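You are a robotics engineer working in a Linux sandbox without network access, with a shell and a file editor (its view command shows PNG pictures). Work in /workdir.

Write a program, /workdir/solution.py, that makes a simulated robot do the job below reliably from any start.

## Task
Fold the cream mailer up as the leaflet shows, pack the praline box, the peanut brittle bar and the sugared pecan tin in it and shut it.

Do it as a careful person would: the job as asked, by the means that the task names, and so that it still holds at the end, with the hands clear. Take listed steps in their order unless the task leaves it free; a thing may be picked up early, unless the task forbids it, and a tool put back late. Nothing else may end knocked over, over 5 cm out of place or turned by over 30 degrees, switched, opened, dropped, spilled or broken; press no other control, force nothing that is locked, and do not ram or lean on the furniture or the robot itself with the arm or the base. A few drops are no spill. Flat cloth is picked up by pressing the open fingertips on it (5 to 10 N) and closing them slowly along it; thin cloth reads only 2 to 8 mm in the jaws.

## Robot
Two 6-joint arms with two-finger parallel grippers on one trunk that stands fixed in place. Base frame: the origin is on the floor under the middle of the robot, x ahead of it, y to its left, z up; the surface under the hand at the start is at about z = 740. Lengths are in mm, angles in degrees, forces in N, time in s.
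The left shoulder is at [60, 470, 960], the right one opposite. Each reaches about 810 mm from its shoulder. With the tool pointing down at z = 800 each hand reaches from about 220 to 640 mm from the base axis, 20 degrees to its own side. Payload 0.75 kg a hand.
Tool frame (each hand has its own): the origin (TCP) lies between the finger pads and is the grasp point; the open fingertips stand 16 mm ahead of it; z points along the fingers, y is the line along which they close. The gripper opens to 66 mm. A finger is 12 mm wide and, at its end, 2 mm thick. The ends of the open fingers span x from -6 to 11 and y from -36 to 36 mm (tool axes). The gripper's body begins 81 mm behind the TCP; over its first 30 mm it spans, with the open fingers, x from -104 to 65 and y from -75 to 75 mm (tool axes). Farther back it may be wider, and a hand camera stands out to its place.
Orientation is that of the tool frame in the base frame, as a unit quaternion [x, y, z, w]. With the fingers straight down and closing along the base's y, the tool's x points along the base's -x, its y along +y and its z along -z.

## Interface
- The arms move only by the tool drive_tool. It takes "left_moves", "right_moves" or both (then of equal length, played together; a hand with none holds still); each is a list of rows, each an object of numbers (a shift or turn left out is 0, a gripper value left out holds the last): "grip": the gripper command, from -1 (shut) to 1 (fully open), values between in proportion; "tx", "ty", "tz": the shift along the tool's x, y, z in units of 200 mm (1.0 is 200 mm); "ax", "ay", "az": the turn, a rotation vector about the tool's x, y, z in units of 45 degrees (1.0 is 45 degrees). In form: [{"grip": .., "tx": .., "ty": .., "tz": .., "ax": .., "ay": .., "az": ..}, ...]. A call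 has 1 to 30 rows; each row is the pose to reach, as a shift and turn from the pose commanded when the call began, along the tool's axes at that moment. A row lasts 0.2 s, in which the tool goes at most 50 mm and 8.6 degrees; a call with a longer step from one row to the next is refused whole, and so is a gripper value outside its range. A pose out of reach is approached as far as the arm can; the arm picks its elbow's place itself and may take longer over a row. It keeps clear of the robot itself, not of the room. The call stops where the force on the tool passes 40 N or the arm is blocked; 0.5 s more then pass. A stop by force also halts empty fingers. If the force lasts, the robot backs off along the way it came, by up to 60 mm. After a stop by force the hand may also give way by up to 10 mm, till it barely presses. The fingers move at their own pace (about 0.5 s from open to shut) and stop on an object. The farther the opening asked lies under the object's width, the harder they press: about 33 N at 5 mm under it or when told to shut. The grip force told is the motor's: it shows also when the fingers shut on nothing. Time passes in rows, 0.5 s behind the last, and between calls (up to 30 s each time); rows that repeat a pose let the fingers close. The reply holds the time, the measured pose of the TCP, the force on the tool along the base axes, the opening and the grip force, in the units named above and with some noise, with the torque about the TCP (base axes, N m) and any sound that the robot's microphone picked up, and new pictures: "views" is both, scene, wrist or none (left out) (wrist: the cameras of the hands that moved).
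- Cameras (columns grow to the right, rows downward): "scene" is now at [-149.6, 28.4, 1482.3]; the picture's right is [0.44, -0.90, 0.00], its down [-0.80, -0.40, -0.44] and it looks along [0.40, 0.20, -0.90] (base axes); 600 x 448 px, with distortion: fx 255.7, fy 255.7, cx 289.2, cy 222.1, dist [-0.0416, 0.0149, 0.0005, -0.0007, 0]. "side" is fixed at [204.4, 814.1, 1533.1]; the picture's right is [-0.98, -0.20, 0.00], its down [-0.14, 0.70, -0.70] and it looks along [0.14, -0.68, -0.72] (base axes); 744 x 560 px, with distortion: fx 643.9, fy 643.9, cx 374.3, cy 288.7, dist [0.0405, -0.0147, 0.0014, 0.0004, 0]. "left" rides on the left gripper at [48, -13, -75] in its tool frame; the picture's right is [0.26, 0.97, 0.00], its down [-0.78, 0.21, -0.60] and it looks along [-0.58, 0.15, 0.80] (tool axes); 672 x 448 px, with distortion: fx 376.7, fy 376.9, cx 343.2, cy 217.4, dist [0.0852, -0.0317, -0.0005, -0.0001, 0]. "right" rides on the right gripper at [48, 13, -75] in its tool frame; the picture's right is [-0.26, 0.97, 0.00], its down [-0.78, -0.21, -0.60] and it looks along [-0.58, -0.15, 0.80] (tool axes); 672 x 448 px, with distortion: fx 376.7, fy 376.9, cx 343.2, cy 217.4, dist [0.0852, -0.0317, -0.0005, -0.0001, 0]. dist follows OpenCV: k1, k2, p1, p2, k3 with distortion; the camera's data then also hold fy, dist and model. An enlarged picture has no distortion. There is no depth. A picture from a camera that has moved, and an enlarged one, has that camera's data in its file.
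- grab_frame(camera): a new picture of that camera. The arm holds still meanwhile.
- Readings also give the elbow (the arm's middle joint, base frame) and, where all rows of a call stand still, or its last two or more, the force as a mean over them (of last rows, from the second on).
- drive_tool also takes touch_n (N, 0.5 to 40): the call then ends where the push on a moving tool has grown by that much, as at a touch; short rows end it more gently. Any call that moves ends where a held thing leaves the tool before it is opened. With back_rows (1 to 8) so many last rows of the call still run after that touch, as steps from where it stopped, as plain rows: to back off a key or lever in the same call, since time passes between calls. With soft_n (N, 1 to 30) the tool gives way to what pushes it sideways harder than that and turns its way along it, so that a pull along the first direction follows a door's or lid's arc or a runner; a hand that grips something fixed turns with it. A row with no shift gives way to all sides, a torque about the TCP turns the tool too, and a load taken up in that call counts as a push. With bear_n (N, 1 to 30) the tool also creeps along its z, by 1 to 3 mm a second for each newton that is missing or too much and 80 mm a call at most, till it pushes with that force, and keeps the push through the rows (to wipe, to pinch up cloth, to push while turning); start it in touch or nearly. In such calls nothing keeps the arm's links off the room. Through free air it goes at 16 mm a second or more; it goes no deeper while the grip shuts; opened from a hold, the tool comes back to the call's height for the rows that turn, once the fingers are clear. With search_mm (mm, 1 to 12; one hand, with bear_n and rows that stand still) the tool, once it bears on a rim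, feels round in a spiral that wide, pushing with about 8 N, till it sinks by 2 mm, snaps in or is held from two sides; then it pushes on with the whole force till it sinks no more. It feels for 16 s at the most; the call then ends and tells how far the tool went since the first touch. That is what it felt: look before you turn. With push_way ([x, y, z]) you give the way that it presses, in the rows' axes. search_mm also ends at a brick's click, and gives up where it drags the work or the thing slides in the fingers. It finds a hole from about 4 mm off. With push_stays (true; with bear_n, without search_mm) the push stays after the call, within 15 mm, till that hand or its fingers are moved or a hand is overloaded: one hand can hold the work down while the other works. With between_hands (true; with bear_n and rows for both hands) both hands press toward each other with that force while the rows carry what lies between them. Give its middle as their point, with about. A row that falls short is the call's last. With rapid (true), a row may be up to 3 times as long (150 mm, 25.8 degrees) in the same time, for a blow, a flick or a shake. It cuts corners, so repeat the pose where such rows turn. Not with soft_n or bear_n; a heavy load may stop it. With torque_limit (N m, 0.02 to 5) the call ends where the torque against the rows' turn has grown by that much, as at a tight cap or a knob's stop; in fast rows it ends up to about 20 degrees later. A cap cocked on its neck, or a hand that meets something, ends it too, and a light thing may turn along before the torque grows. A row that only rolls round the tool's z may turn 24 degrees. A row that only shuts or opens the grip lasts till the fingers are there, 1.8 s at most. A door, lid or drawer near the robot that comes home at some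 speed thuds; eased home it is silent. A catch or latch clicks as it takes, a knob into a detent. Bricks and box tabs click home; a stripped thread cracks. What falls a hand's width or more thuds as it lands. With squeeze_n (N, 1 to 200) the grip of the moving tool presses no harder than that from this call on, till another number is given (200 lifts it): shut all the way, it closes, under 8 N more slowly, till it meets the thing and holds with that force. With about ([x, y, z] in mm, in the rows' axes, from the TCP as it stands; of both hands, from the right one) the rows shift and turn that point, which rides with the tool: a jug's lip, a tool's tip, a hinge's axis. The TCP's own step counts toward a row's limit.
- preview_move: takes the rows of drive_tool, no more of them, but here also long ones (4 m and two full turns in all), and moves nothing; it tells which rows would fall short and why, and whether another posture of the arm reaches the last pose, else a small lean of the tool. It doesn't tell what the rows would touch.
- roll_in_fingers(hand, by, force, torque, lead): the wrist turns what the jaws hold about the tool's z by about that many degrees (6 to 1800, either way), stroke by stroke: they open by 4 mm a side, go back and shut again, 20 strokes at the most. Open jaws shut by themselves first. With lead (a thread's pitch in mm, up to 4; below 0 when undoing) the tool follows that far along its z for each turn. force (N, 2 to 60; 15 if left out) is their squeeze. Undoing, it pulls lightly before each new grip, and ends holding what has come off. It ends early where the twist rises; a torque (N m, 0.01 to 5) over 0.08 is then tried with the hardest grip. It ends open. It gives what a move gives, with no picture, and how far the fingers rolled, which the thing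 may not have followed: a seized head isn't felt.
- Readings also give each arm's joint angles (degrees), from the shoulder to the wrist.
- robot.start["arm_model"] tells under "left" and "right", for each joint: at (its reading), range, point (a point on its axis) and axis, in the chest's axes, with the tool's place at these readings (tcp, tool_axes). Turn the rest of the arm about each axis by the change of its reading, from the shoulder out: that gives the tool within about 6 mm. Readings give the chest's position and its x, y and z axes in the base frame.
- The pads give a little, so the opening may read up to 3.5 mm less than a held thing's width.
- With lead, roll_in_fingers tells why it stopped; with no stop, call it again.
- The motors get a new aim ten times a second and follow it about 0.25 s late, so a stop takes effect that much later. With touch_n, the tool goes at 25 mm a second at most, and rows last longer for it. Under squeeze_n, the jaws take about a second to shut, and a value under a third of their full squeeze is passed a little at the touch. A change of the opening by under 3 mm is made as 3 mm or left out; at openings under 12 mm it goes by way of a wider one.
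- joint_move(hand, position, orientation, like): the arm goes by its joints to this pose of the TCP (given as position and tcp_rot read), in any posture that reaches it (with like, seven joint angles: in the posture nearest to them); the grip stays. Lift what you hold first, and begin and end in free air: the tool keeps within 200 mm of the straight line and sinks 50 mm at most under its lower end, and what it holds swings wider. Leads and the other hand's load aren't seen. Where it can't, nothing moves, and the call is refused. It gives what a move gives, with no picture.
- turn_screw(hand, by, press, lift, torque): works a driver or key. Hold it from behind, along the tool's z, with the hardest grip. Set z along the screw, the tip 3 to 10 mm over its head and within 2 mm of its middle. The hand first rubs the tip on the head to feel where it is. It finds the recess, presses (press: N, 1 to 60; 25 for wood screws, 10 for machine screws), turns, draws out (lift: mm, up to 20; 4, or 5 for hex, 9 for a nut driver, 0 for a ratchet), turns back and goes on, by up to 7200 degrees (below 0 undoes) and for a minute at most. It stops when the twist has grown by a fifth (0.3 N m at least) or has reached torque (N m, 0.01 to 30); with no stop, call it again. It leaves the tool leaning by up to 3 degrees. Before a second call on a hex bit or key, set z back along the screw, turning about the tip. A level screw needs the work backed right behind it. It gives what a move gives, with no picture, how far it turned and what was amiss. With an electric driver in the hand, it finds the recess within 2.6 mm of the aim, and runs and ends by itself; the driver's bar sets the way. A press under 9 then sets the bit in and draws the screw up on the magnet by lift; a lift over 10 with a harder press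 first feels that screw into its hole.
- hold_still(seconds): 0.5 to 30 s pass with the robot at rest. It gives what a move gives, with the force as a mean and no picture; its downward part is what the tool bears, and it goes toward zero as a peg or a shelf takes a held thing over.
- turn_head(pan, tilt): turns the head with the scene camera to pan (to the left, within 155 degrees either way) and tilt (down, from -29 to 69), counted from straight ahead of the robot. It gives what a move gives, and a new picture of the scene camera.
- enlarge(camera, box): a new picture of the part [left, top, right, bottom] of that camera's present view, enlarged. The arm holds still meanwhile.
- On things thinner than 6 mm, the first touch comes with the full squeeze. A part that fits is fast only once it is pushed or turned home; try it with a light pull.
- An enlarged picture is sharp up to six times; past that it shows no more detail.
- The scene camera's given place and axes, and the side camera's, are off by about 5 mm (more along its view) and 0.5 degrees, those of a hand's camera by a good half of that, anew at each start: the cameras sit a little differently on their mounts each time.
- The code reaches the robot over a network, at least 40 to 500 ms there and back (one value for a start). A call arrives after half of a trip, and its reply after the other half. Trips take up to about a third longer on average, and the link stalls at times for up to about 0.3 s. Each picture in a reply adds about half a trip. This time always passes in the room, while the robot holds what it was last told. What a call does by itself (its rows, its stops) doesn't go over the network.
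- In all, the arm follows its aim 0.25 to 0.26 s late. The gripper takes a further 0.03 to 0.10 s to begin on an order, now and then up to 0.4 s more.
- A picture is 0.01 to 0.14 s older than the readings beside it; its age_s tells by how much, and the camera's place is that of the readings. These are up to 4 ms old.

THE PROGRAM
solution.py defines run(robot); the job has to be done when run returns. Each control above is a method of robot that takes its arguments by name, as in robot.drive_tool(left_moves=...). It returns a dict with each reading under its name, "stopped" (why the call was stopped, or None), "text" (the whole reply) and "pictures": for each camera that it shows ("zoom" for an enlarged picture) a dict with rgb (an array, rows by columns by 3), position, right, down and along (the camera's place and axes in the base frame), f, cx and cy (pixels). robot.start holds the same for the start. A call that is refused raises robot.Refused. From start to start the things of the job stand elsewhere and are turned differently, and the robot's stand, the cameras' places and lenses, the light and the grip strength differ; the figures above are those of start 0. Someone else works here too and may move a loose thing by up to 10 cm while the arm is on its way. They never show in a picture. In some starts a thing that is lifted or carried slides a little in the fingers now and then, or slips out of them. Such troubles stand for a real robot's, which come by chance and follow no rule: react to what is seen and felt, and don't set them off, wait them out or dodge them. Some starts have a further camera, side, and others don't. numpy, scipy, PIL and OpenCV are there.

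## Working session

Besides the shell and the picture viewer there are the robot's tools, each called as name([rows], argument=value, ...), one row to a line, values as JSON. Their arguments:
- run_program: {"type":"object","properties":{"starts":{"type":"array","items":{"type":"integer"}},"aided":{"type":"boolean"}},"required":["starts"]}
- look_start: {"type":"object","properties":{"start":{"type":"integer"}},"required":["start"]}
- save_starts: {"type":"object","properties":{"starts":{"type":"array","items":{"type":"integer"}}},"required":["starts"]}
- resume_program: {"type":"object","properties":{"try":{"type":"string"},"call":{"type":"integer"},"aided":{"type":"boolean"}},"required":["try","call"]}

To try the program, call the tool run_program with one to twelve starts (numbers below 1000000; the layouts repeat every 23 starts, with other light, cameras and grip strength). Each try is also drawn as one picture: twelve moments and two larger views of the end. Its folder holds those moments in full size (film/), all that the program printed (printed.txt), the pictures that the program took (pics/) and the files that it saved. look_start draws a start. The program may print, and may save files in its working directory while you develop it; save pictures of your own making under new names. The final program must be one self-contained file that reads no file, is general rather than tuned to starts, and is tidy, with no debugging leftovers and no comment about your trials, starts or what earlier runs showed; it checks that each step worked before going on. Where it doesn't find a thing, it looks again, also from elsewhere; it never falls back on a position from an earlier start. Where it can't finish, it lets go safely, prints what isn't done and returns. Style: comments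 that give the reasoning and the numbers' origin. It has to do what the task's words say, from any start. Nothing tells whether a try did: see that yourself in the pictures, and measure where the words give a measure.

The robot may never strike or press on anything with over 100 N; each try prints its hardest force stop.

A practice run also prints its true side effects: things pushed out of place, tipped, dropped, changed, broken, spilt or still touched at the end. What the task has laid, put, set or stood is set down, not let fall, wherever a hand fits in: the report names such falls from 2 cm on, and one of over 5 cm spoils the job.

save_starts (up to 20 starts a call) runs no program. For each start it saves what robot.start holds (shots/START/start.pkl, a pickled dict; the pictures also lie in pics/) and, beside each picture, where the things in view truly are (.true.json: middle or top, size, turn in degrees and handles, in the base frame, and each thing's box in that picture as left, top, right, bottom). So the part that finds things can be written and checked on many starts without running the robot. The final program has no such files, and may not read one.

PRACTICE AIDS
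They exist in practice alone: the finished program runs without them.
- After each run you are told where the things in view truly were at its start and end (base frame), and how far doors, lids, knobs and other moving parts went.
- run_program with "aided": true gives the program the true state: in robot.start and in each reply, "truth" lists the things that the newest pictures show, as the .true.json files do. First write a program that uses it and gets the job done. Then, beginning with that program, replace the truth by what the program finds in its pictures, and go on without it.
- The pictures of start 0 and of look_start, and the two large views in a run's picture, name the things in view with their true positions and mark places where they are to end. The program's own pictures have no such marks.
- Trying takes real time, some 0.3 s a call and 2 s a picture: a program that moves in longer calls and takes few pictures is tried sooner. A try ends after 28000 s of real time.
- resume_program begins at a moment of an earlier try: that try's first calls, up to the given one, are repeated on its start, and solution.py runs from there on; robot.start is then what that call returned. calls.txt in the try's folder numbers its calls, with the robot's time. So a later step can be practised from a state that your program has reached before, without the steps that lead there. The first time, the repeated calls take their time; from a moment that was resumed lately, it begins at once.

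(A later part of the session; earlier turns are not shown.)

View /workdir/tmp/a.png

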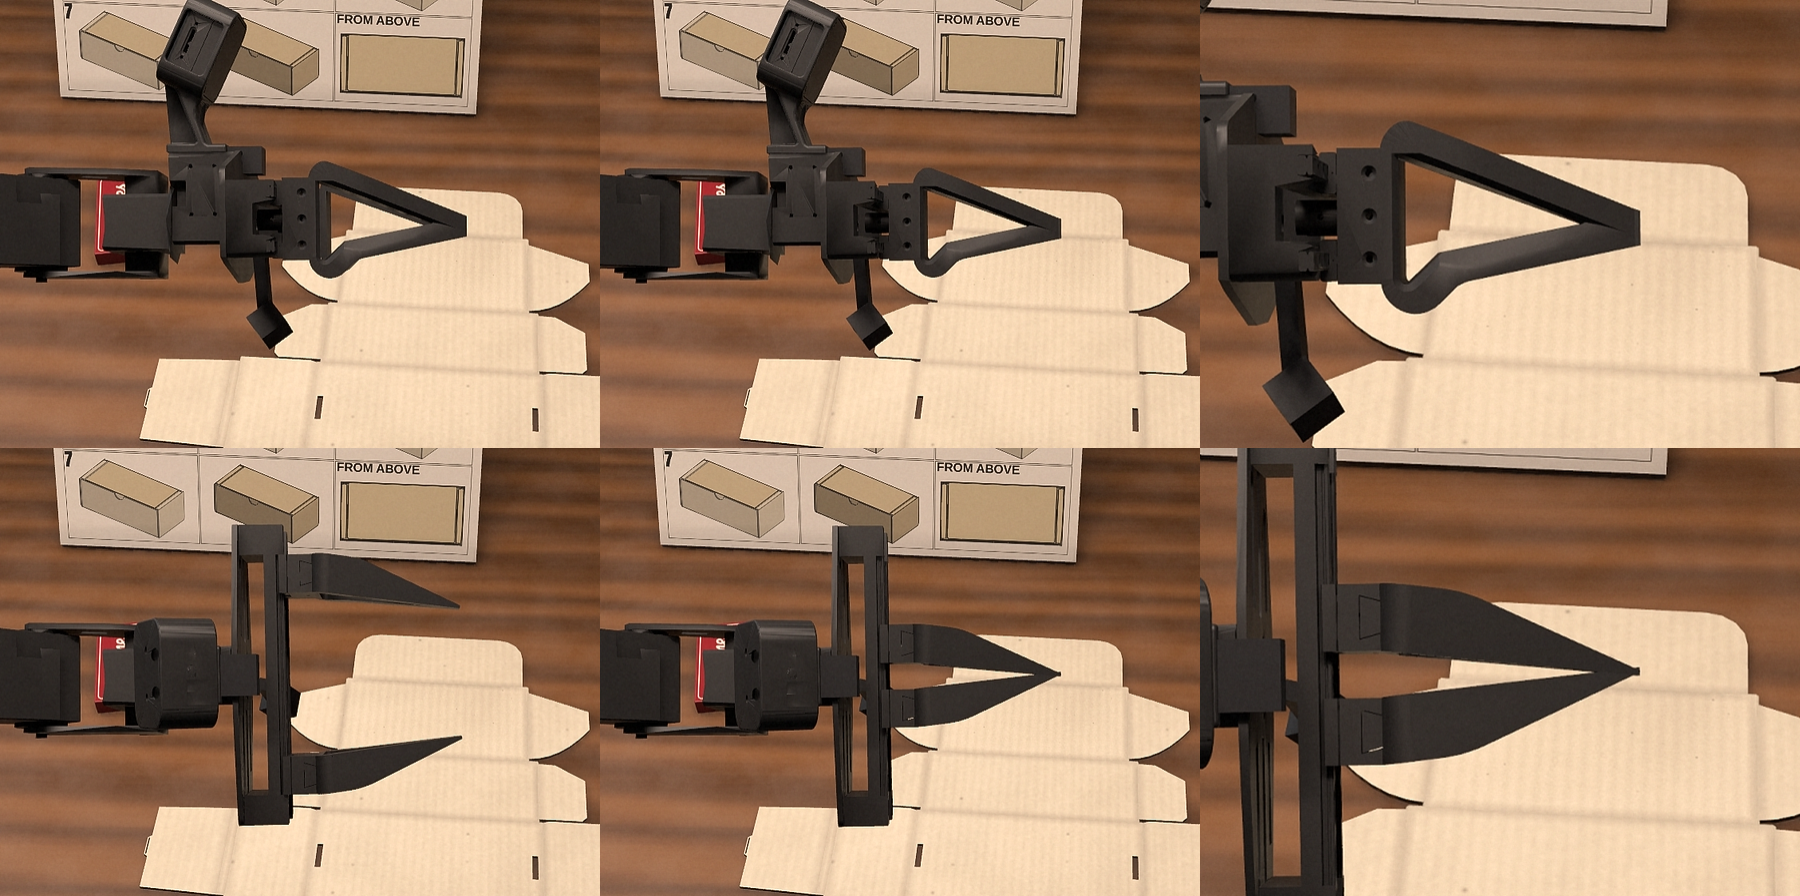

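View /workdir/tmp/b.png

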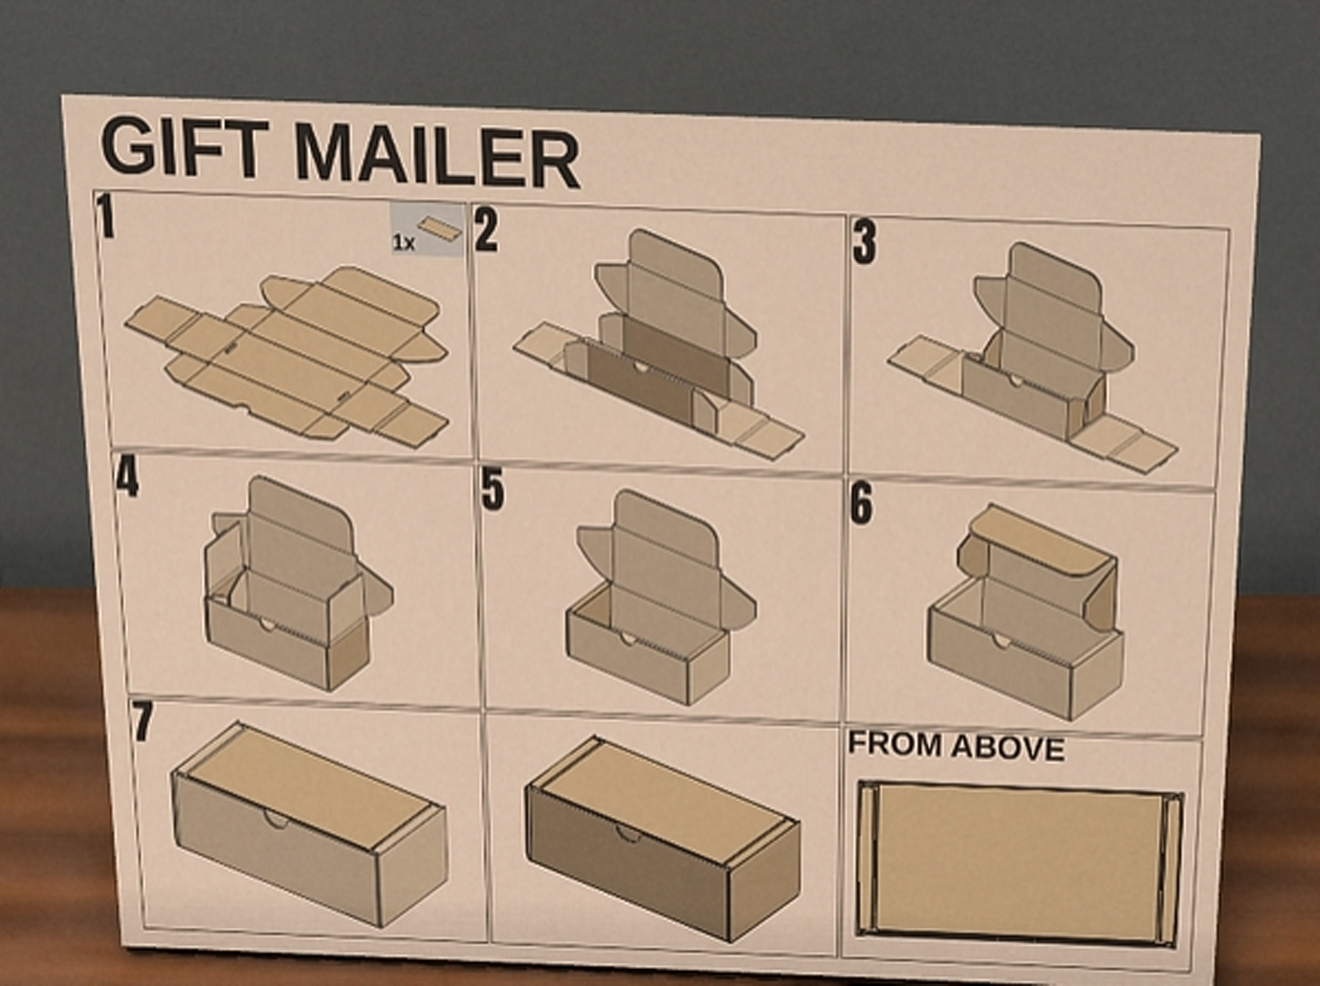

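```bash
cd /workdir
python3 - <<'E'
import json,glob,pickle,numpy as np,cv2
# hinge geometry in the mailer frame averaged over all shots
acc={}
for s in range(23):
    th={}
    for f in glob.glob(f'shots/{s}/pics/*.true.json'):
        for t in json.load(open(f))['things']: th[t['name']]=t
    m=th['cream mailer']; a=np.radians(m['yaw']); R=np.array([[np.cos(a),-np.sin(a),0],[np.sin(a),np.cos(a),0],[0,0,1]])
    for n,t in th.items():
        if 'pivot' in t:
            acc.setdefault(n,[]).append(np.r_[(np.array(t['pivot'])-m['centre'])@R,(np.array(t['centre'])-m['centre'])@R,np.array(t['axis'])@R,t['now']])
for n,v in sorted(acc.items()): print(n,len(v),np.round(np.mean(v,0),1), np.abs(np.array(v)[:,-1]).max())
log=pickle.load(open('runs/004_start4/log.pkl','rb'))
a=np.radians(-94); R=np.array([[np.cos(a),-np.sin(a),0],[np.sin(a),np.cos(a),0],[0,0,1]])
S=4
def rect(p,O,ex,ey,xr,yr):
    xs=np.arange(xr[0],xr[1],1/S); ys=np.arange(yr[1],yr[0],-1/S)
    X,Y=np.meshgrid(xs,ys); P=O+X[...,None]*ex+Y[...,None]*ey-p['position']
    z=P@p['along']; im=cv2.remap(p['rgb'],(p['cx']+p['f']*(P@p['right'])/z).astype('f4'),(p['cy']+p['f']*(P@p['down'])/z).astype('f4'),cv2.INTER_CUBIC)[...,::-1].copy()
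    ov=im.copy()
    for x in range(int(np.ceil(xr[0]/10))*10,xr[1],10):
        cv2.line(ov,(int((x-xr[0])*S),0),(int((x-xr[0])*S),9999),(255,100,0),1)
        if x%20==0: cv2.putText(im,str(x),(int((x-xr[0])*S)-12,12),0,.45,(0,255,255),1);cv2.putText(ov,str(x),(int((x-xr[0])*S)-12,12),0,.45,(0,255,255),1)
    for y in range(int(np.ceil(yr[0]/10))*10,yr[1],10):
        cv2.line(ov,(0,int((yr[1]-y)*S)),(9999,int((yr[1]-y)*S)),(255,100,0),1)
        if y%20==0: cv2.putText(im,str(y),(0,int((yr[1]-y)*S)+4),0,.45,(0,255,255),1);cv2.putText(ov,str(y),(0,int((yr[1]-y)*S)+4),0,.45,(0,255,255),1)
    return cv2.addWeighted(im,.7,ov,.3,0)
O=np.array([353,-24,743.])
A=rect(log[3]['pictures']['zoom'],O,R[:,0],R[:,1],(-100,240),(-120,60))
B=rect(log[4]['pictures']['zoom'],O,R[:,0],R[:,1],(-100,240),(60,260))
cv2.imwrite('tmp/a.png',np.vstack([B,A]))
from scipy.spatial.transform import Rotation as Rot
out=[]
for i,j,ax in ((7,8,0),(12,13,1)):
    Rt=Rot.from_quat(log[i]['left_tcp_rot']).as_matrix()
    out.append(rect(log[j]['pictures']['zoom'],np.array(log[i]['left_position']),Rt[:,2],Rt[:,ax],(-220,30),(-125,80) if ax==0 else (-85,85)))
cv2.imwrite('tmp/b.png',np.vstack(out))
E
```

```text
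cream mailer back wall 20 [-0.2 44.  -0.  -0.1 75.9 -0.   1.   0.   0.   0. ] 0.0
cream mailer front wall 19 [  0.1 -43.9   0.    0.2 -75.2   0.   -1.   -0.    0.    0. ] 0.0
cream mailer left back ear 19 [-8.99e+01  7.63e+01 -1.00e-01 -1.09e+02  7.38e+01 -1.00e-01 -0.00e+00
  1.00e+00  0.00e+00  0.00e+00] 0.0
cream mailer left front ear 20 [ -89.7  -76.3    0.  -108.6  -73.8    0.    -0.     1.     0.     0. ] 0.0
cream mailer left inner wall 21 [-1.631e+02 -1.000e-01  0.000e+00 -1.937e+02 -1.000e-01  0.000e+00
 -0.000e+00  1.000e+00  0.000e+00  0.000e+00] 0.0
cream mailer left lid wing 15 [ -82.2  147.9    0.  -104.9  148.6    0.    -0.     1.     0.     0. ] 0.0
cream mailer left outer wall 22 [ -93.3   -0.     0.  -124.9    0.     0.    -0.     1.     0.     0. ] 0.0
cream mailer left wall top 22 [-156.4   -0.2    0.  -159.8   -0.3    0.    -0.     1.     0.     0. ] 0.0
cream mailer lid 11 [-3.000e-01  1.073e+02 -1.000e-01 -5.000e-01  1.496e+02  0.000e+00
  1.000e+00  0.000e+00  0.000e+00  0.000e+00] 0.0
cream mailer right back ear 13 [ 8.970e+01  7.660e+01 -1.000e-01  1.088e+02  7.430e+01 -1.000e-01
  0.000e+00 -1.000e+00  0.000e+00  0.000e+00] 0.0
cream mailer right front ear 11 [ 90.  -75.8   0.  109.1 -73.3   0.    0.   -1.    0.    0. ] 0.0
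cream mailer right inner wall 18 [163.    0.4   0.  193.8   0.5   0.    0.   -1.    0.    0. ] 0.0
cream mailer right lid wing 6 [ 81.9 147.8   0.  104.5 148.8   0.    0.   -1.    0.    0. ] 0.0
cream mailer right outer wall 14 [ 9.330e+01  2.000e-01  0.000e+00  1.251e+02  1.000e-01  0.000e+00
 -0.000e+00 -1.000e+00  0.000e+00  0.000e+00] 0.0
cream mailer right wall top 18 [156.4   0.5   0.  159.8   0.5   0.    0.   -1.    0.    0. ] 0.0
cream mailer tuck flap 4 [ -0.4 191.8   0.   -0.5 220.    0.    1.    0.    0.    0. ] 0.0
```

View /workdir/tmp/a.png

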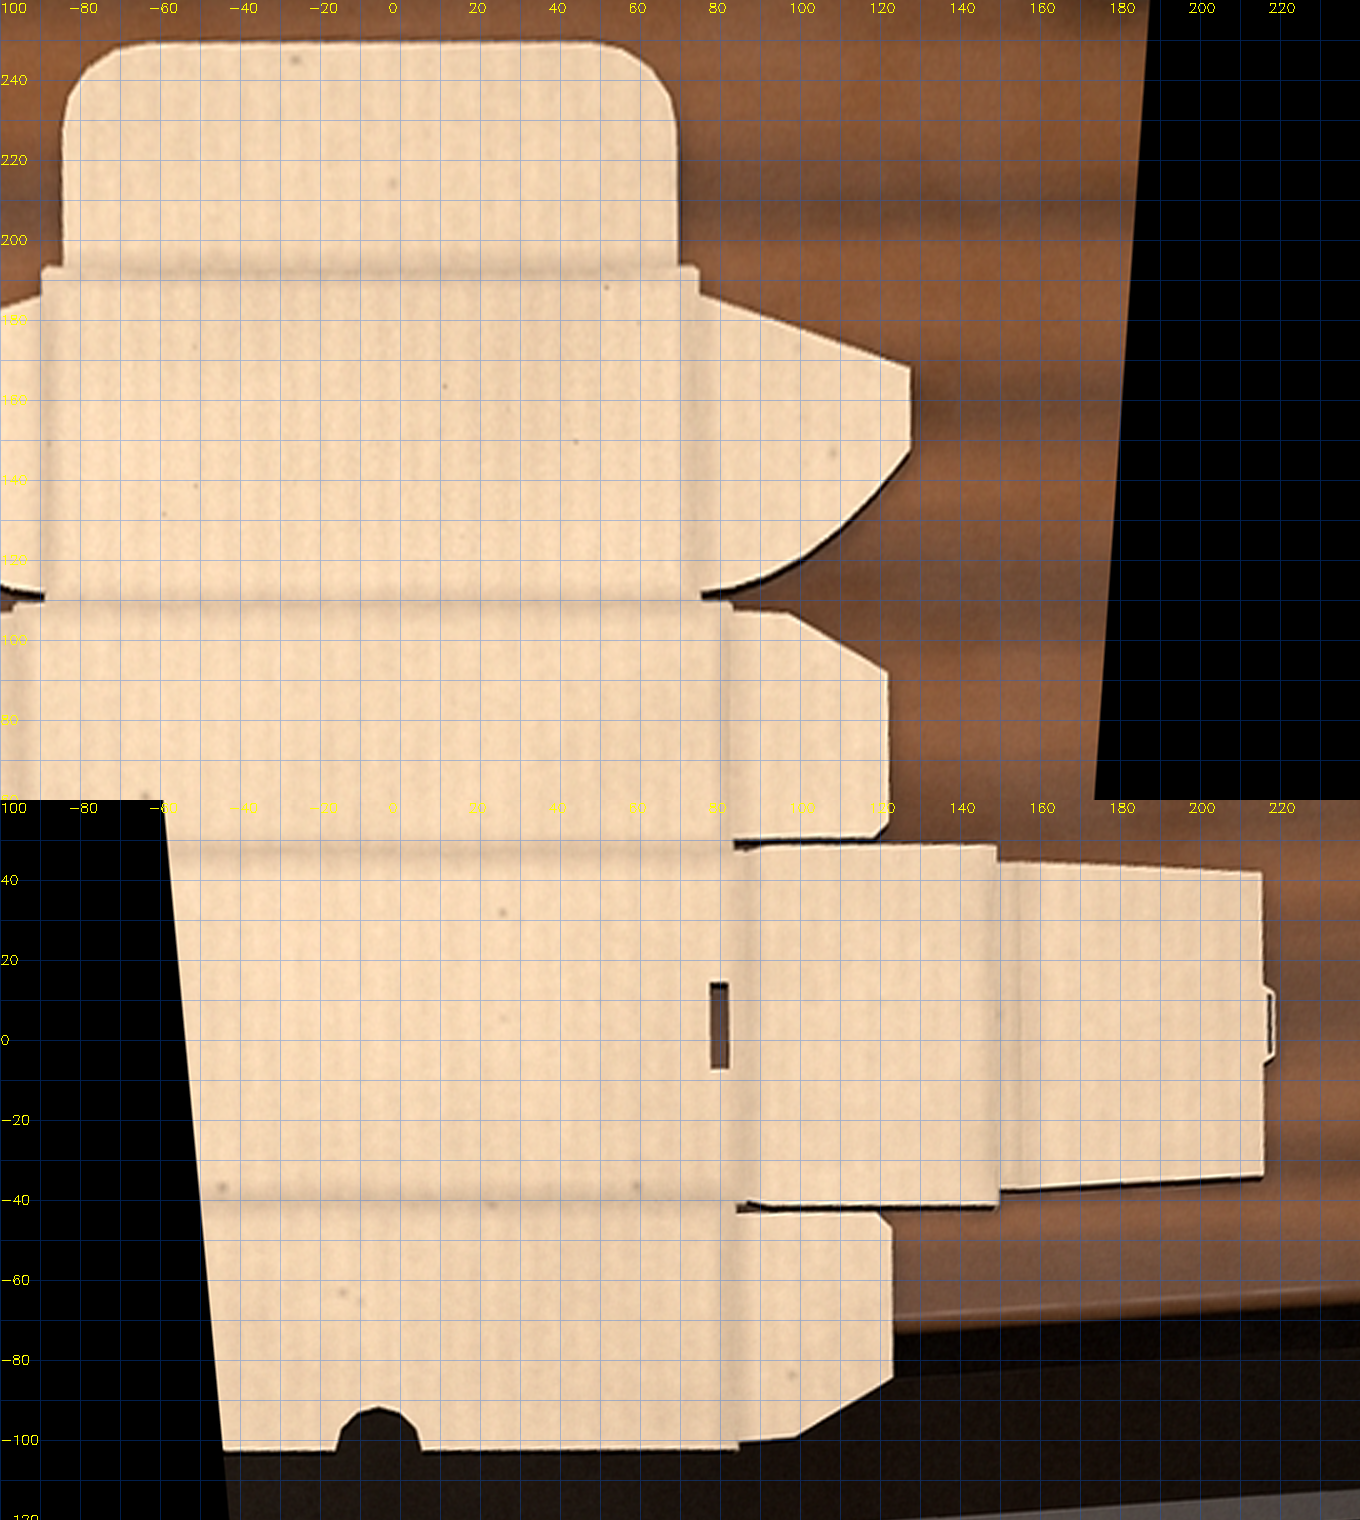

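View /workdir/tmp/b.png

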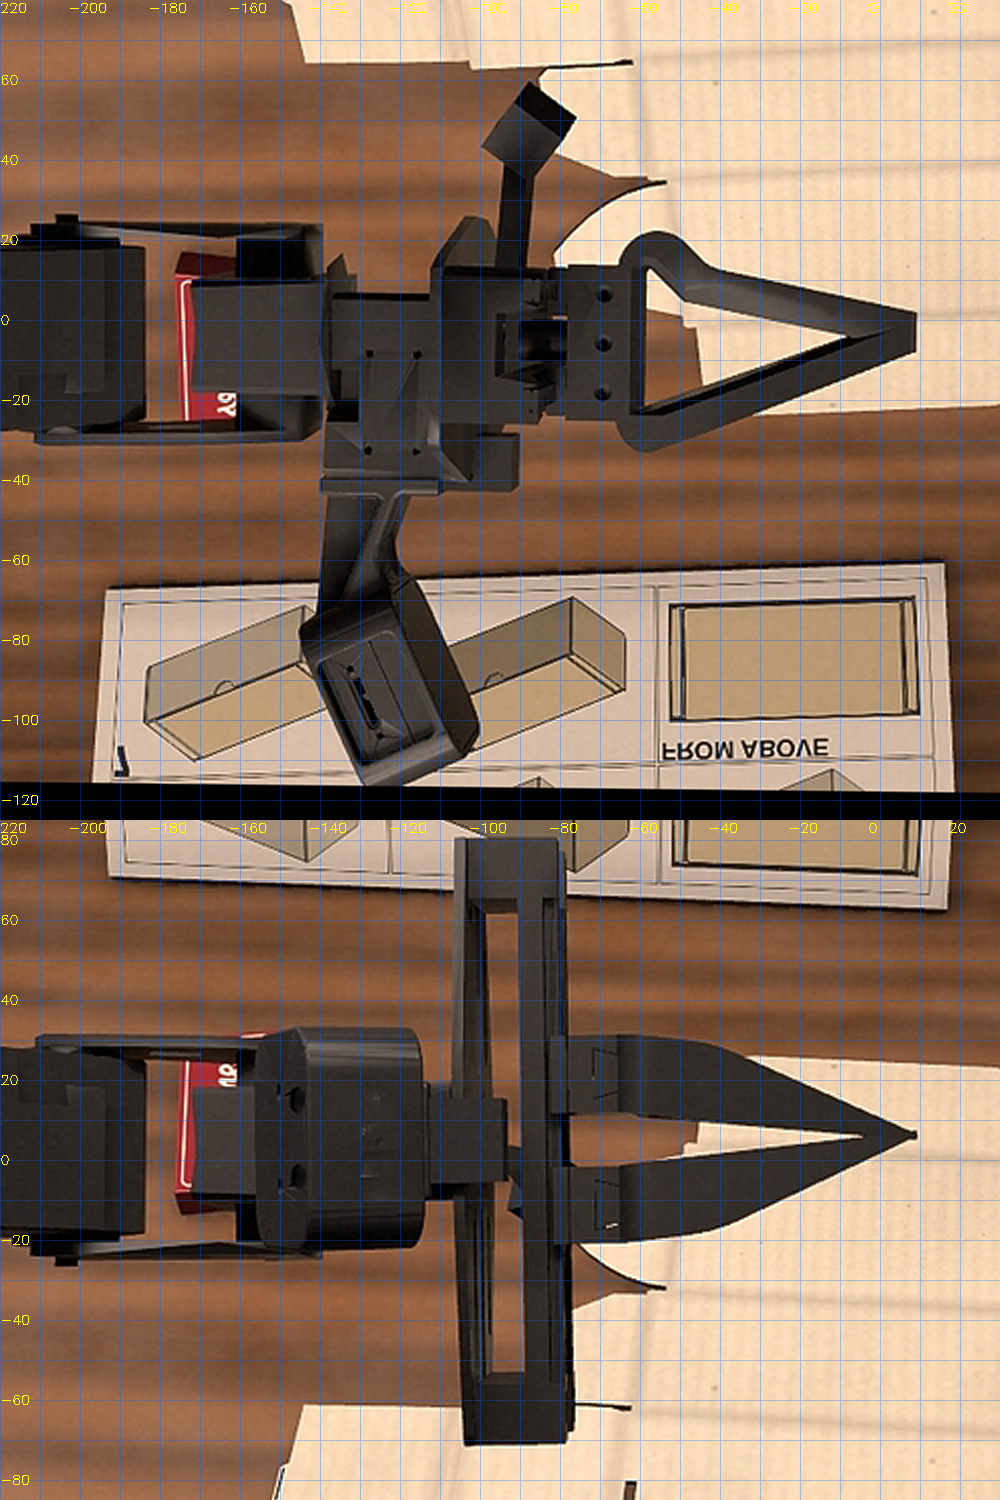

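```bash
cd /workdir; mkdir -p src exp
cat > src/old_core.py <<'E'
import numpy as np, cv2, pickle
from scipy.spatial.transform import Rotation as Rot
np.set_printoptions(precision=1,suppress=True,linewidth=200)
TIP=np.array([2.5,0,15.])
def unit(v):
    v=np.asarray(v,float); return v/np.linalg.norm(v)
def rot(v): return Rot.from_rotvec(v,degrees=True).as_matrix()
def rotvec(R): return Rot.from_matrix(R).as_rotvec(degrees=True)
def axes(z,y):
    z=unit(z); y=unit(np.asarray(y,float)-z*(np.asarray(y,float)@z)); return np.c_[np.cross(y,z),y,z]
class Rig:
    def __init__(s,robot):
        s.robot=robot; s.r=robot.start; s.n=0; s.log=[]
        s.cmd={h:s.read(h) for h in ('left','right')}
        s.grip={h:s.r[h+'_width'] for h in s.cmd}
    def read(s,h):
        R=Rot.from_quat(s.r[h+'_tcp_rot']).as_matrix(); return np.array(s.r[h+'_position'])+R@TIP,R
    def call(s,name,**k):
        s.r=getattr(s.robot,name)(**k); s.n+=1
        if s.r['stopped']: print('STOPPED',s.n,s.r['stopped'])
        return s.r
    def jump(s,h,p,R,**k):
        s.call('joint_move',hand=h,position=(p-R@TIP).tolist(),orientation=Rot.from_matrix(R).as_quat().tolist(),**k); s.cmd[h]=(np.array(p,float),R)
    def go(s,paths,step=25,**k):
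        seq={}
        for h,path in paths.items():
            p,R=s.cmd[h]; g=s.grip[h]; seq[h]=[]
            for w in path:
                p1=np.array(w[0],float); R1=w[1] if len(w)>1 and w[1] is not None else R; g1=w[2] if len(w)>2 else g
                v=rotvec(R.T@R1); n=int(max(1,np.ceil(np.linalg.norm(p1-p)/step),np.ceil(np.linalg.norm(v)/8)))
                seq[h]+=[(p+(p1-p)*i/n,R@rot(v*i/n),g1) for i in range(1,n+1)]
                p,R,g=p1,R1,g1
        N=max(map(len,seq.values()))
        for a in range(0,N,30):
            kw=dict(k) 
            if a+30<N: kw.pop('views',None)
            for h in seq:
                p0,R0=s.cmd[h]; rows=[]
                for i in range(a,min(N,a+30)):
                    p,R,g=seq[h][min(i,len(seq[h])-1)]
                    t=R0.T@((p-R@TIP)-(p0-R0@TIP))/200; v=rotvec(R0.T@R)/45
                    rows.append(dict(zip(('tx','ty','tz','ax','ay','az','grip'),map(float,[*t,*v,np.clip(g/33-1,-1,1)]))))
                kw[h+'_moves']=rows; s.cmd[h]=(p,R); s.grip[h]=g
            s.call('drive_tool',**kw)
            if s.r['stopped']:
                for h in seq: s.cmd[h]=s.read(h)
                break
        return s.r
    def show(s,h,tag=''):
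        p,R=s.read(h); print(s.n,tag,h,'p',p,'err',p-s.cmd[h][0],'rot',rotvec(R@s.cmd[h][1].T),'F',np.array(s.r[h+'_contact_force']),'w',s.r[h+'_width'])
    def keep(s): s.log.append((dict(s.cmd),s.r))
E
cat > exp/e1.py <<'E'
def run(robot):
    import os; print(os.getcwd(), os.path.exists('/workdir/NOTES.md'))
    g=Rig(robot); g.keep()
    m=[t for t in robot.start['truth'] if t['name']=='cream mailer'][0]; C=np.array(m['centre'])
    D=axes([0,0,-1],[0,1,0])
    g.jump('left',[300,500,1000],D); g.jump('right',[300,-500,1000],D)
    g.call('turn_head',pan=0,tilt=55); g.keep()
    rng=np.random.default_rng(0)
    for h,s in (('left',1),('right',-1)):
        for i in range(22):
            roll=rng.uniform(-110,110); tilt=rng.uniform(0,45); az=np.radians(rng.uniform(20,110))
            d=np.array([np.cos(az),-s*np.sin(az),0])
            R=rot(np.cross([0,0,-1],d)*tilt)@rot([0,0,-s*55+roll])@D
            look=R@unit([-.35,.1*s,.9])
            cam=C+[40,s*30,0]-look*rng.uniform(260,330)
            p=cam-R@np.array([48,-13*s,-90]); p[2]=max(p[2],800)
            g.go({h:[(p,R)]},step=40); g.go({h:[(p,R)]},views='wrist'); g.keep()
        g.go({h:[([300,s*500,1000],D)]},step=40)
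    h='left'; R=rot([-20,0,0])@rot([0,0,-90])@D; P=C+[0,30,2]
    g.go({h:[(P+[0,0,40],R)]},step=40); g.show(h)
    for d in ([0,0,38],[0,0,36],[0,0,38],[0,0,40],[0,0,42],[0,0,44],[2,0,44],[4,0,44],[6,0,44],[4,0,44],[2,0,44],[0,0,44],[0,0,20],[0,0,12],[0,0,8],[0,0,4],[0,0,0],[0,0,-4],[0,0,-8],[0,0,-12],[0,0,-16],[5,0,-16],[10,0,-16],[20,0,-16],[30,0,-16]):
        g.go({h:[(P+d,R)]},step=10); g.show(h,str(d))
    g.call('grab_frame',camera='scene'); print(g.r['truth'][0])
    pickle.dump(g.log,open('log.pkl','wb'))
E
cat src/old_core.py exp/e1.py > solution.py
```

```text
(no output)
```

run_program(starts=[4], aided=true)

```text
start 4: the program ran to its end; ended at 166 s after 120 calls; force stops 0; side effects: none; picture: runs/005_start4/film.png
truly, at the start (base frame, mm): cream mailer middle [353.0, -24.0, 741.0], turned -94.0 degrees; praline box middle [559.0, 249.0, 748.0], turned 8.0 degrees; cream mailer inside top [357.0, -25.0, 743.0], turned -94.0 degrees; peanut brittle bar middle [391.0, -324.0, 748.0], turned 33.0 degrees; sugared pecan tin middle [629.0, -235.0, 748.0], turned 49.0 degrees; cream mailer right outer wall middle [345.0, -149.0, 741.0], turned to -0.0 degrees (shut 90.0, open 0.0); cream mailer right wall top middle [343.0, -184.0, 741.0], turned to -0.0 degrees (shut 90.0, open 0.0); cream mailer right front ear middle [273.0, -128.0, 741.0], turned to -0.0 degrees (shut 90.0, open 0.0); cream mailer right inner wall middle [341.0, -218.0, 741.0], turned to -0.0 degrees (shut 90.0, open 0.0); cream mailer right back ear middle [420.0, -138.0, 741.0], turned to 0.0 degrees (shut 90.0, open 0.0); cream mailer left front ear middle [287.0, 89.0, 741.0], turned to -0.0 degrees (shut 90.0, open 0.0); cream mailer front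 wall middle [278.0, -20.0, 741.0], turned to -0.0 degrees (shut 90.0, open 0.0); cream mailer left outer wall middle [361.0, 100.0, 741.0], turned to -0.0 degrees (shut 90.0, open 0.0); cream mailer left wall top middle [363.0, 135.0, 741.0], turned to -0.0 degrees (shut 90.0, open 0.0); cream mailer back wall middle [429.0, -29.0, 741.0], turned to -0.0 degrees (shut 90.0, open 0.0); cream mailer left inner wall middle [366.0, 169.0, 741.0], turned to -0.0 degrees (shut 90.0, open 0.0)
truly, at the end (base frame, mm): cream mailer middle [353.0, -24.0, 741.0], turned -94.0 degrees; praline box middle [559.0, 249.0, 748.0], turned 8.0 degrees; cream mailer inside top [357.0, -25.0, 743.0], turned -94.0 degrees; peanut brittle bar middle [391.0, -324.0, 748.0], turned 33.0 degrees; sugared pecan tin middle [629.0, -235.0, 748.0], turned 49.0 degrees; cream mailer front wall middle [278.0, -20.0, 741.0], turned to -0.0 degrees (shut 90.0, open 0.0); cream mailer right front ear middle [273.0, -128.0, 741.0], turned to -0.0 degrees (shut 90.0, open 0.0); cream mailer left front ear middle [287.0, 89.0, 741.0], turned to -0.0 degrees (shut 90.0, open 0.0); cream mailer right outer wall middle [345.0, -149.0, 741.0], turned to -0.0 degrees (shut 90.0, open 0.0); cream mailer right wall top middle [343.0, -184.0, 741.0], turned to -0.0 degrees (shut 90.0, open 0.0); cream mailer right inner wall middle [341.0, -218.0, 741.0], turned to -0.0 degrees (shut 90.0, open 0.0); cream mailer left outer wall middle [361.0, 100.0, 741.0], turned to -0.0 degrees (shut 90.0, open 0.0); cream mailer right back ear middle [420.0, -138.0, 741.0], turned to 0.0 degrees (shut 90.0, open 0.0); cream mailer back wall middle [429.0, -29.0, 741.0], turned to -0.0 degrees (shut 90.0, open 0.0);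 cream mailer left wall top middle [363.0, 135.0, 741.0], turned to -0.0 degrees (shut 90.0, open 0.0); cream mailer left back ear middle [434.0, 80.0, 741.0], turned to 0.0 degrees (shut 90.0, open 0.0)
truly, parts that move: cream mailer right outer wall turns from 90 (shut) to 0 (open) degrees: -0 at the start, -0 to -0 on the way, -0 at the end; cream mailer right wall top turns from 90 (shut) to 0 (open) degrees: -0 at the start, -0 to -0 on the way, -0 at the end; cream mailer right front ear turns from 90 (shut) to 0 (open) degrees: -0 at the start, -0 to -0 on the way, -0 at the end; cream mailer right inner wall turns from 90 (shut) to 0 (open) degrees: -0 at the start, -0 to -0 on the way, -0 at the end; cream mailer right back ear turns from 90 (shut) to 0 (open) degrees: 0 at the start, 0 to 0 on the way, 0 at the end; cream mailer left front ear turns from 90 (shut) to 0 (open) degrees: -0 at the start, -0 to -0 on the way, -0 at the end; cream mailer front wall turns from 90 (shut) to 0 (open) degrees: -0 at the start, -0 to -0 on the way, -0 at the end; cream mailer left outer wall turns from 90 (shut) to 0 (open) degrees: -0 at the start, -0 to -0 on the way, -0 at the end
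 -61.8  198.9] rot [  9.4  24.6 162.4] F [-1.8  3.2  0.2] w 65.9
101 [2, 0, 44] left p [197.5 -57.  984.7] err [-157.5  -63.   197.7] rot [  9.3  24.7 162.6] F [ 0.1 -0.2  1. ] w 65.9
102 [4, 0, 44] left p [197.  -55.9 975.4] err [-160.   -61.9  188.4] rot [  9.8  23.5 163. ] F [ 3.2 -9.3 -0.2] w 65.9
103 [6, 0, 44] left p [196.7 -55.3 975.5] err [-162.3  -61.3  188.5] rot [  9.8  23.5 163. ] F [  3.1 -10.9   0.9] w 65.9
104 [4, 0, 44] left p [196.7 -54.8 975.8] err [-160.3  -60.8  188.8] rot [ 10.   23.2 163. ] F [ 0.2  0.9 -2.8] w 65.9
105 [2, 0, 44] left p [196.4 -54.7 986.9] err [-158.6  -60.7  199.9] rot [  9.4  24.6 162.6] F [-2.4  6.6 -1.9] w 65.9
106 [0, 0, 44] left p [196.8 -55.3 986.4] err [-156.2  -61.3  199.4] rot [  9.3  24.7 162.6] F [-2.2  5.3 -0.4] w 65.9
107 [0, 0, 20] left p [199.1 -62.7 951.8] err [-153.9  -68.7  188.8] rot [  9.9  23.6 163.1] F [  4.  -12.2   1.3] w 65.9
108 [0, 0, 12] left p [198.4 -64.7 944.2] err [-154.6  -70.7  189.2] rot [  9.8  23.5 163. ] F [  4.5 -13.3   1.1] w 65.9
109 [0, 0, 8] left p [197.4 -65.9 942.1] err [-155.6  -71.9  191.1] rot [  9.8  23.7 162.8] F [  3.7 -12.4   0.8] w 65.9
110 [0, 0, 4] left p [197.6 -66.9 937.9] err [-155.4  -72.9  190.9] rot [  9.8  23.7 162.9] F [ 2.8 -8.6  0.2] w 65.9
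111 [0, 0, 0] left p [197.1 -68.2 937.2] err [-155.9  -74.2  194.2] rot [  9.6  24.2 162.8] F [  2.6 -10.9   1.5] w 65.9
112 [0, 0, -4] left p [196.  -69.2 935.2] err [-157.   -75.2  196.2] rot [  9.5  24.3 162.7] F [ 1.4 -4.9  2.1] w 65.9
113 [0, 0, -8] left p [195.2 -70.6 931.4] err [-157.8  -76.6  196.4] rot [  9.5  24.5 162.5] F [ 2.2 -8.7  1. ] w 65.9
114 [0, 0, -12] left p [194.5 -71.7 928.5] err [-158.5  -77.7  197.5] rot [  9.4  24.6 162.4] F [ 0.8 -2.4  1.1] w 65.9
115 [0, 0, -16] left p [194.6 -72.  928. ] err [-158.4  -78.   201. ] rot [  9.5  24.7 162.4] F [ 0.4 -0.3 -0.1] w 65.9
116 [5, 0, -16] left p [189.6 -71.1 917.5] err [-168.4  -77.1  190.5] rot [  9.9  23.4 162.6] F [  4.  -14.7   1.6] w 65.9
117 [10, 0, -16] left p [184.2 -69.6 918. ] err [-178.8  -75.6  191. ] rot [  9.9  23.4 162.7] F [  3.5 -14.2   1.6] w 65.9
118 [20, 0, -16] left p [174.2 -67.7 918.5] err [-198.8  -73.7  191.5] rot [  9.8  23.5 162.6] F [  4.5 -14.2   2. ] w 65.9
119 [30, 0, -16] left p [165.5 -64.5 920.1] err [-217.5  -70.5  193.1] rot [  9.5  23.5 162.6] F [  3.4 -13.8   1.6] w 65.9
{'name': 'cream mailer', 'centre': [353.0, -24.0, 741.0], 'size': [186.0, 88.0, 3.0], 'yaw': -94.0, 'tilt': 0, 'foot_top_z': [740.0, 743.0]}
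```

```bash
cd /workdir; cat $(ls -d runs/* | tail -1)/printed.txt
```

```text
/workdir/runs/005_start4 True
94  left p [196.9 -57.6 979.2] err [-156.1  -63.6  196.2] rot [  9.7  24.3 162.8] F [-0.9  0.6  0.7] w 65.9
95 [0, 0, 38] left p [197.9 -59.3 968.5] err [-155.1  -65.3  187.5] rot [  9.9  23.4 163. ] F [ 2.1 -6.  -0.2] w 65.9
96 [0, 0, 36] left p [198.1 -60.1 966.9] err [-154.9  -66.1  187.9] rot [  9.8  23.5 163. ] F [ 1.9 -5.6 -0.7] w 65.9
97 [0, 0, 38] left p [197.6 -59.  968.6] err [-155.4  -65.   187.6] rot [  9.8  23.5 163. ] F [ 3.1 -8.5  0.4] w 65.9
98 [0, 0, 40] left p [197.6 -57.4 974.2] err [-155.4  -63.4  191.2] rot [  9.8  23.5 162.8] F [-0.4  2.4 -1.5] w 65.9
99 [0, 0, 42] left p [197.1 -56.8 983.6] err [-155.9  -62.8  198.6] rot [  9.3  24.7 162.6] F [-1.2  4.6  0.2] w 65.9
100 [0, 0, 44] left p [197.2 -55.8 985.9] err [-155.8  -61.8  198.9] rot [  9.4  24.6 162.4] F [-1.8  3.2  0.2] w 65.9
101 [2, 0, 44] left p [197.5 -57.  984.7] err [-157.5  -63.   197.7] rot [  9.3  24.7 162.6] F [ 0.1 -0.2  1. ] w 65.9
102 [4, 0, 44] left p [197.  -55.9 975.4] err [-160.   -61.9  188.4] rot [  9.8  23.5 163. ] F [ 3.2 -9.3 -0.2] w 65.9
103 [6, 0, 44] left p [196.7 -55.3 975.5] err [-162.3  -61.3  188.5] rot [  9.8  23.5 163. ] F [  3.1 -10.9   0.9] w 65.9
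104 [4, 0, 44] left p [196.7 -54.8 975.8] err [-160.3  -60.8  188.8] rot [ 10.   23.2 163. ] F [ 0.2  0.9 -2.8] w 65.9
105 [2, 0, 44] left p [196.4 -54.7 986.9] err [-158.6  -60.7  199.9] rot [  9.4  24.6 162.6] F [-2.4  6.6 -1.9] w 65.9
106 [0, 0, 44] left p [196.8 -55.3 986.4] err [-156.2  -61.3  199.4] rot [  9.3  24.7 162.6] F [-2.2  5.3 -0.4] w 65.9
107 [0, 0, 20] left p [199.1 -62.7 951.8] err [-153.9  -68.7  188.8] rot [  9.9  23.6 163.1] F [  4.  -12.2   1.3] w 65.9
108 [0, 0, 12] left p [198.4 -64.7 944.2] err [-154.6  -70.7  189.2] rot [  9.8  23.5 163. ] F [  4.5 -13.3   1.1] w 65.9
109 [0, 0, 8] left p [197.4 -65.9 942.1] err [-155.6  -71.9  191.1] rot [  9.8  23.7 162.8] F [  3.7 -12.4   0.8] w 65.9
110 [0, 0, 4] left p [197.6 -66.9 937.9] err [-155.4  -72.9  190.9] rot [  9.8  23.7 162.9] F [ 2.8 -8.6  0.2] w 65.9
111 [0, 0, 0] left p [197.1 -68.2 937.2] err [-155.9  -74.2  194.2] rot [  9.6  24.2 162.8] F [  2.6 -10.9   1.5] w 65.9
112 [0, 0, -4] left p [196.  -69.2 935.2] err [-157.   -75.2  196.2] rot [  9.5  24.3 162.7] F [ 1.4 -4.9  2.1] w 65.9
113 [0, 0, -8] left p [195.2 -70.6 931.4] err [-157.8  -76.6  196.4] rot [  9.5  24.5 162.5] F [ 2.2 -8.7  1. ] w 65.9
114 [0, 0, -12] left p [194.5 -71.7 928.5] err [-158.5  -77.7  197.5] rot [  9.4  24.6 162.4] F [ 0.8 -2.4  1.1] w 65.9
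115 [0, 0, -16] left p [194.6 -72.  928. ] err [-158.4  -78.   201. ] rot [  9.5  24.7 162.4] F [ 0.4 -0.3 -0.1] w 65.9
116 [5, 0, -16] left p [189.6 -71.1 917.5] err [-168.4  -77.1  190.5] rot [  9.9  23.4 162.6] F [  4.  -14.7   1.6] w 65.9
117 [10, 0, -16] left p [184.2 -69.6 918. ] err [-178.8  -75.6  191. ] rot [  9.9  23.4 162.7] F [  3.5 -14.2   1.6] w 65.9
118 [20, 0, -16] left p [174.2 -67.7 918.5] err [-198.8  -73.7  191.5] rot [  9.8  23.5 162.6] F [  4.5 -14.2   2. ] w 65.9
119 [30, 0, -16] left p [165.5 -64.5 920.1] err [-217.5  -70.5  193.1] rot [  9.5  23.5 162.6] F [  3.4 -13.8   1.6] w 65.9
{'name': 'cream mailer', 'centre': [353.0, -24.0, 741.0], 'size': [186.0, 88.0, 3.0], 'yaw': -94.0, 'tilt': 0, 'foot_top_z': [740.0, 743.0]}
```

```bash
cd /workdir; python3 - <<'E'
exec(open('src/old_core.py').read())
log=pickle.load(open('runs/005_start4/log.pkl','rb'))
for i,(cmd,r) in enumerate(log[2:]):
    h='left' if i<22 else 'right'
    R=Rot.from_quat(r[h+'_tcp_rot']).as_matrix(); p=np.array(r[h+'_position'])+R@TIP
    print(i,h[0],p-cmd[h][0],rotvec(R@cmd[h][1].T),np.round(r[h+'_joint angles']).astype(int), r['text'].split('head pan')[1][20:200].replace('\n',' '))
print([k for k in r])
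E
```

```text
0 l [ -3.    6.1 -10.6] [ 1.3  0.9 -0.1] [63 30  0 82 -8 61 41] 
1 l [ -3.2   0.2 -10.5] [ 1.   1.3 -0.1] [ 49   5   0 126  55  21  16] 
2 l [-6.7  3.1 -7. ] [ 0.9  1.1 -0.2] [ 34  21   0 117  65  40 -63] 
3 l [  0.3   4.8 -11.1] [ 1.5  0.8 -0.1] [59 51  0 37  1 92 82] 
4 l [ -0.4   2.8 -16.1] [ 1.8  1.  -0.1] [ 65  20   0  96 -10  42  96] 
5 l [-74.6 -17.3 -23.7] [ 13.3 -16.4 -87.2] [ 58  28   0  77 -11  65 175] 
6 l [ 24.  -36.3 -41.3] [ -3.6  15.7 141. ] [ 58  28   0  77 -11  65 175] 
7 l [ 46.2 -41.3  13.2] [ -4.2  29.8 123. ] [ 58  29   0  76 -11  66 175] 
8 l [-90.3 -74.3   9. ] [ -4.4  29.7 124.2] [ 64  28   0  82 -11  70  61] 
9 l [ -83.5 -104.1   22.2] [ -4.5  29.7 123.5] [ 72  21   0  99 -34  50 167] 
10 l [54.3 -2.8  4.1] [ -4.3  29.9 123.6] [ 48  28   0  78   8  65 133] 
11 l [  88.1 -131.2   51.5] [-17.2  40.2 134.6] [ 56  62   0  16   0 110 116] 
12 l [-176.7  -59.6  -10.6] [-16.2  38.7 134.6] [ 75  20   0 108 -33  47  97] 
13 l [ 63.  194.2 -51.8] [-16.5  39.9 133.8] [ 29  20   0 108  41  42 166] 
14 l [ 76.  -61.6  25.9] [-16.4  39.3 135.1] [ 53  46   0  54   2  85 126] 
15 l [ 26.4  37.1 -14.5] [-15.5  39.4 135. ] [ 40  16   0 100  26  52  89] 
16 l [ 36.8 -95.4  31.4] [-16.2  39.1 135.1] [54 33  0 64  6 83 92] 
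17 l [-33.   38.7 -20.6] [-15.8  39.4 134.5] [ 42   5   0 113  28  43  80] 
18 l [  22.4 -144.6   44. ] [-16.   39.1 134.7] [ 65  44   0  55 -14  84 142] 
19 l [ -50.8 -111.4    0.3] [ 14.6  25.6 120.3] [ 68  30   0  84 -24  62 175] 
20 l [119.7 -31.6 -28.9] [  8.8  23.1 115.3] [ 52  62   0  16  -1 106 169] 
21 l [ -54.9 -163.3   -2.3] [ 10.3  22.3 116.5] [ 69  38   0  66 -12  80 115] 
22 r [-3.5 -5.5 -9.8] [-1.1  0.8  0.4] [34 14  0 97 34 62 49] 
23 r [ -5.3  -2.9 -10. ] [-0.9  0.7  0.5] [28 22  0 89 41 69 64] 
24 r [ -3.1   0.8 -11.4] [-0.9  1.7  0.3] [ 26  13   0 111  52  57  18] 
25 r [ -2.3  -5.3 -11.8] [-1.3  1.3 -0.4] [47 13  0 96  8 66 -6] 
26 r [  4.6  -4.3 -10.1] [-1.1  0.8 -0.7] [ 57   3   0 116   2  39  53] 
27 r [-6.3 -4.8 -9.6] [-1.4  1.   0.7] [ 45  13   0 114  33  31  65] 
28 r [ -2.3  -4.5 -10.7] [-1.1  1.4 -0.6] [ 47  28   0  76   1  78 -56] 
29 r [ -5.7  -3.  -10.1] [-1.1  1.1 -0.1] [  45   36    0   68    2   76 -105] 
30 r [ -0.6  -2.5 -13.3] [-1.4  1.2  0.4] [42 18  0 94 20 63 13] 
31 r [-2.7 -6.3 -8.9] [-1.1  0.8 -0. ] [50 25  0 84  9 66 45] 
32 r [ -1.4  -3.9 -17.9] [-1.8  1.5  0. ] [54 23  0 84  5 63 80] 
33 r [ -2.5  -0.6 -10.3] [-1.4  1.2  0. ] [ 46   7   0 118   0  31 -76] 
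34 r [-6.5 -4.4 -7.7] [-0.7  0.9  0. ] [  26   25    0   96   32   60 -116] 
35 r [ -0.8  -3.8 -12. ] [-0.8  1.1  0.2] [ 34  17   0 109  33  47 -55] 
36 r [ 1.5 -5.7 -5.1] [-0.8  0.3 -0.2] [ 83   9   0 133 -69  37 106] 
37 r [-3.6 -6.6 -6. ] [-0.5  0.2 -0.4] [ 78  13   0 126 -61  36  92] 
38 r [-23.  -27.7 -55.7] [-22.6 -14.6  31.3] [ 71  11   0 118 -36  35  98] 
39 r [-168.1    6.5  -28.9] [  34.8   14.7 -147.8] [ 71  11   0 118 -36  36  98] 
40 r [-28.8  34.5 -65.3] [  3.6  -9.2 -30.1] [ 71  11   0 118 -36  36  98] 
41 r [-53.7   2.5 -54.8] [  4.8  -8.8 -30.9] [ 60   8   0 118 -27  41  -6] 
42 r [-60.7   2.1 -51.7] [  5.4  -8.8 -31.2] [ 60   2   0 129 -46  31 -11] 
43 r [-33.7 -58.5 -75.2] [-12.7 -25.   37.7] [ 64  11   0 114 -25  46  26] 
['stopped', 'text', 't', 'left_position', 'left_tcp_rot', 'left_contact_force', 'left_mean force', 'left_torque', 'left_width', 'left_grasp_force', 'left_joint angles', 'left_elbow', 'right_position', 'right_tcp_rot', 'right_contact_force', 'right_mean force', 'right_torque', 'right_width', 'right_grasp_force', 'right_joint angles', 'right_elbow', "right joints allow a turn about the tool's z of", 'chest position', 'chest axes', 'head pan, tilt', 'truth', 'pictures']
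```

```bash
cd /workdir; python3 - <<'E'
exec(open('src/old_core.py').read())
log=pickle.load(open('runs/005_start4/log.pkl','rb'))
base=set(l.split(':')[0] for l in log[0][1]['text'].split('\n'))
for i in (2,5,6,11,19,37,38,39,43):
    r=log[2+i][1]; print(i,[l for l in r['text'].split('\n') if l.split(':')[0] not in base and 'mean' not in l], r['right_position'])
E
sed -n 10,22p runs/005_start4/calls.txt
```

```text
2 ["left joints allow a turn about the tool's z of: [110.0, -240.0]"] [301.7, -498.9, 1010.6]
5 ["left joints allow a turn about the tool's z of: [350.0, 0.0]"] [301.2, -499.1, 1010.5]
6 ["left joints allow a turn about the tool's z of: [350.0, 0.0]"] [301.4, -499.1, 1010.4]
11 ["left joints allow a turn about the tool's z of: [290.0, -60.0]"] [301.1, -499.3, 1010.4]
19 ["left joints allow a turn about the tool's z of: [350.0, 0.0]"] [300.9, -499.5, 1010.7]
37 ["right joints allow a turn about the tool's z of: [80.0, -260.0]"] [240.5, -115.4, 852.6]
38 ["right joints allow a turn about the tool's z of: [70.0, -270.0]"] [257.6, -99.8, 876.0]
39 ["right joints allow a turn about the tool's z of: [70.0, -270.0]"] [258.2, -100.0, 876.6]
43 ["right joints allow a turn about the tool's z of: [140.0, -200.0]"] [290.9, -137.5, 884.0]
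10 18.1 s drive_tool
11 18.9 s drive_tool
12 20.3 s drive_tool
13 21.1 s drive_tool
14 24.1 s drive_tool
15 25.1 s drive_tool
16 25.9 s drive_tool
17 26.8 s drive_tool
18 27.7 s drive_tool
19 28.5 s drive_tool
20 32.4 s drive_tool
21 33.2 s drive_tool
22 36.1 s drive_tool
```

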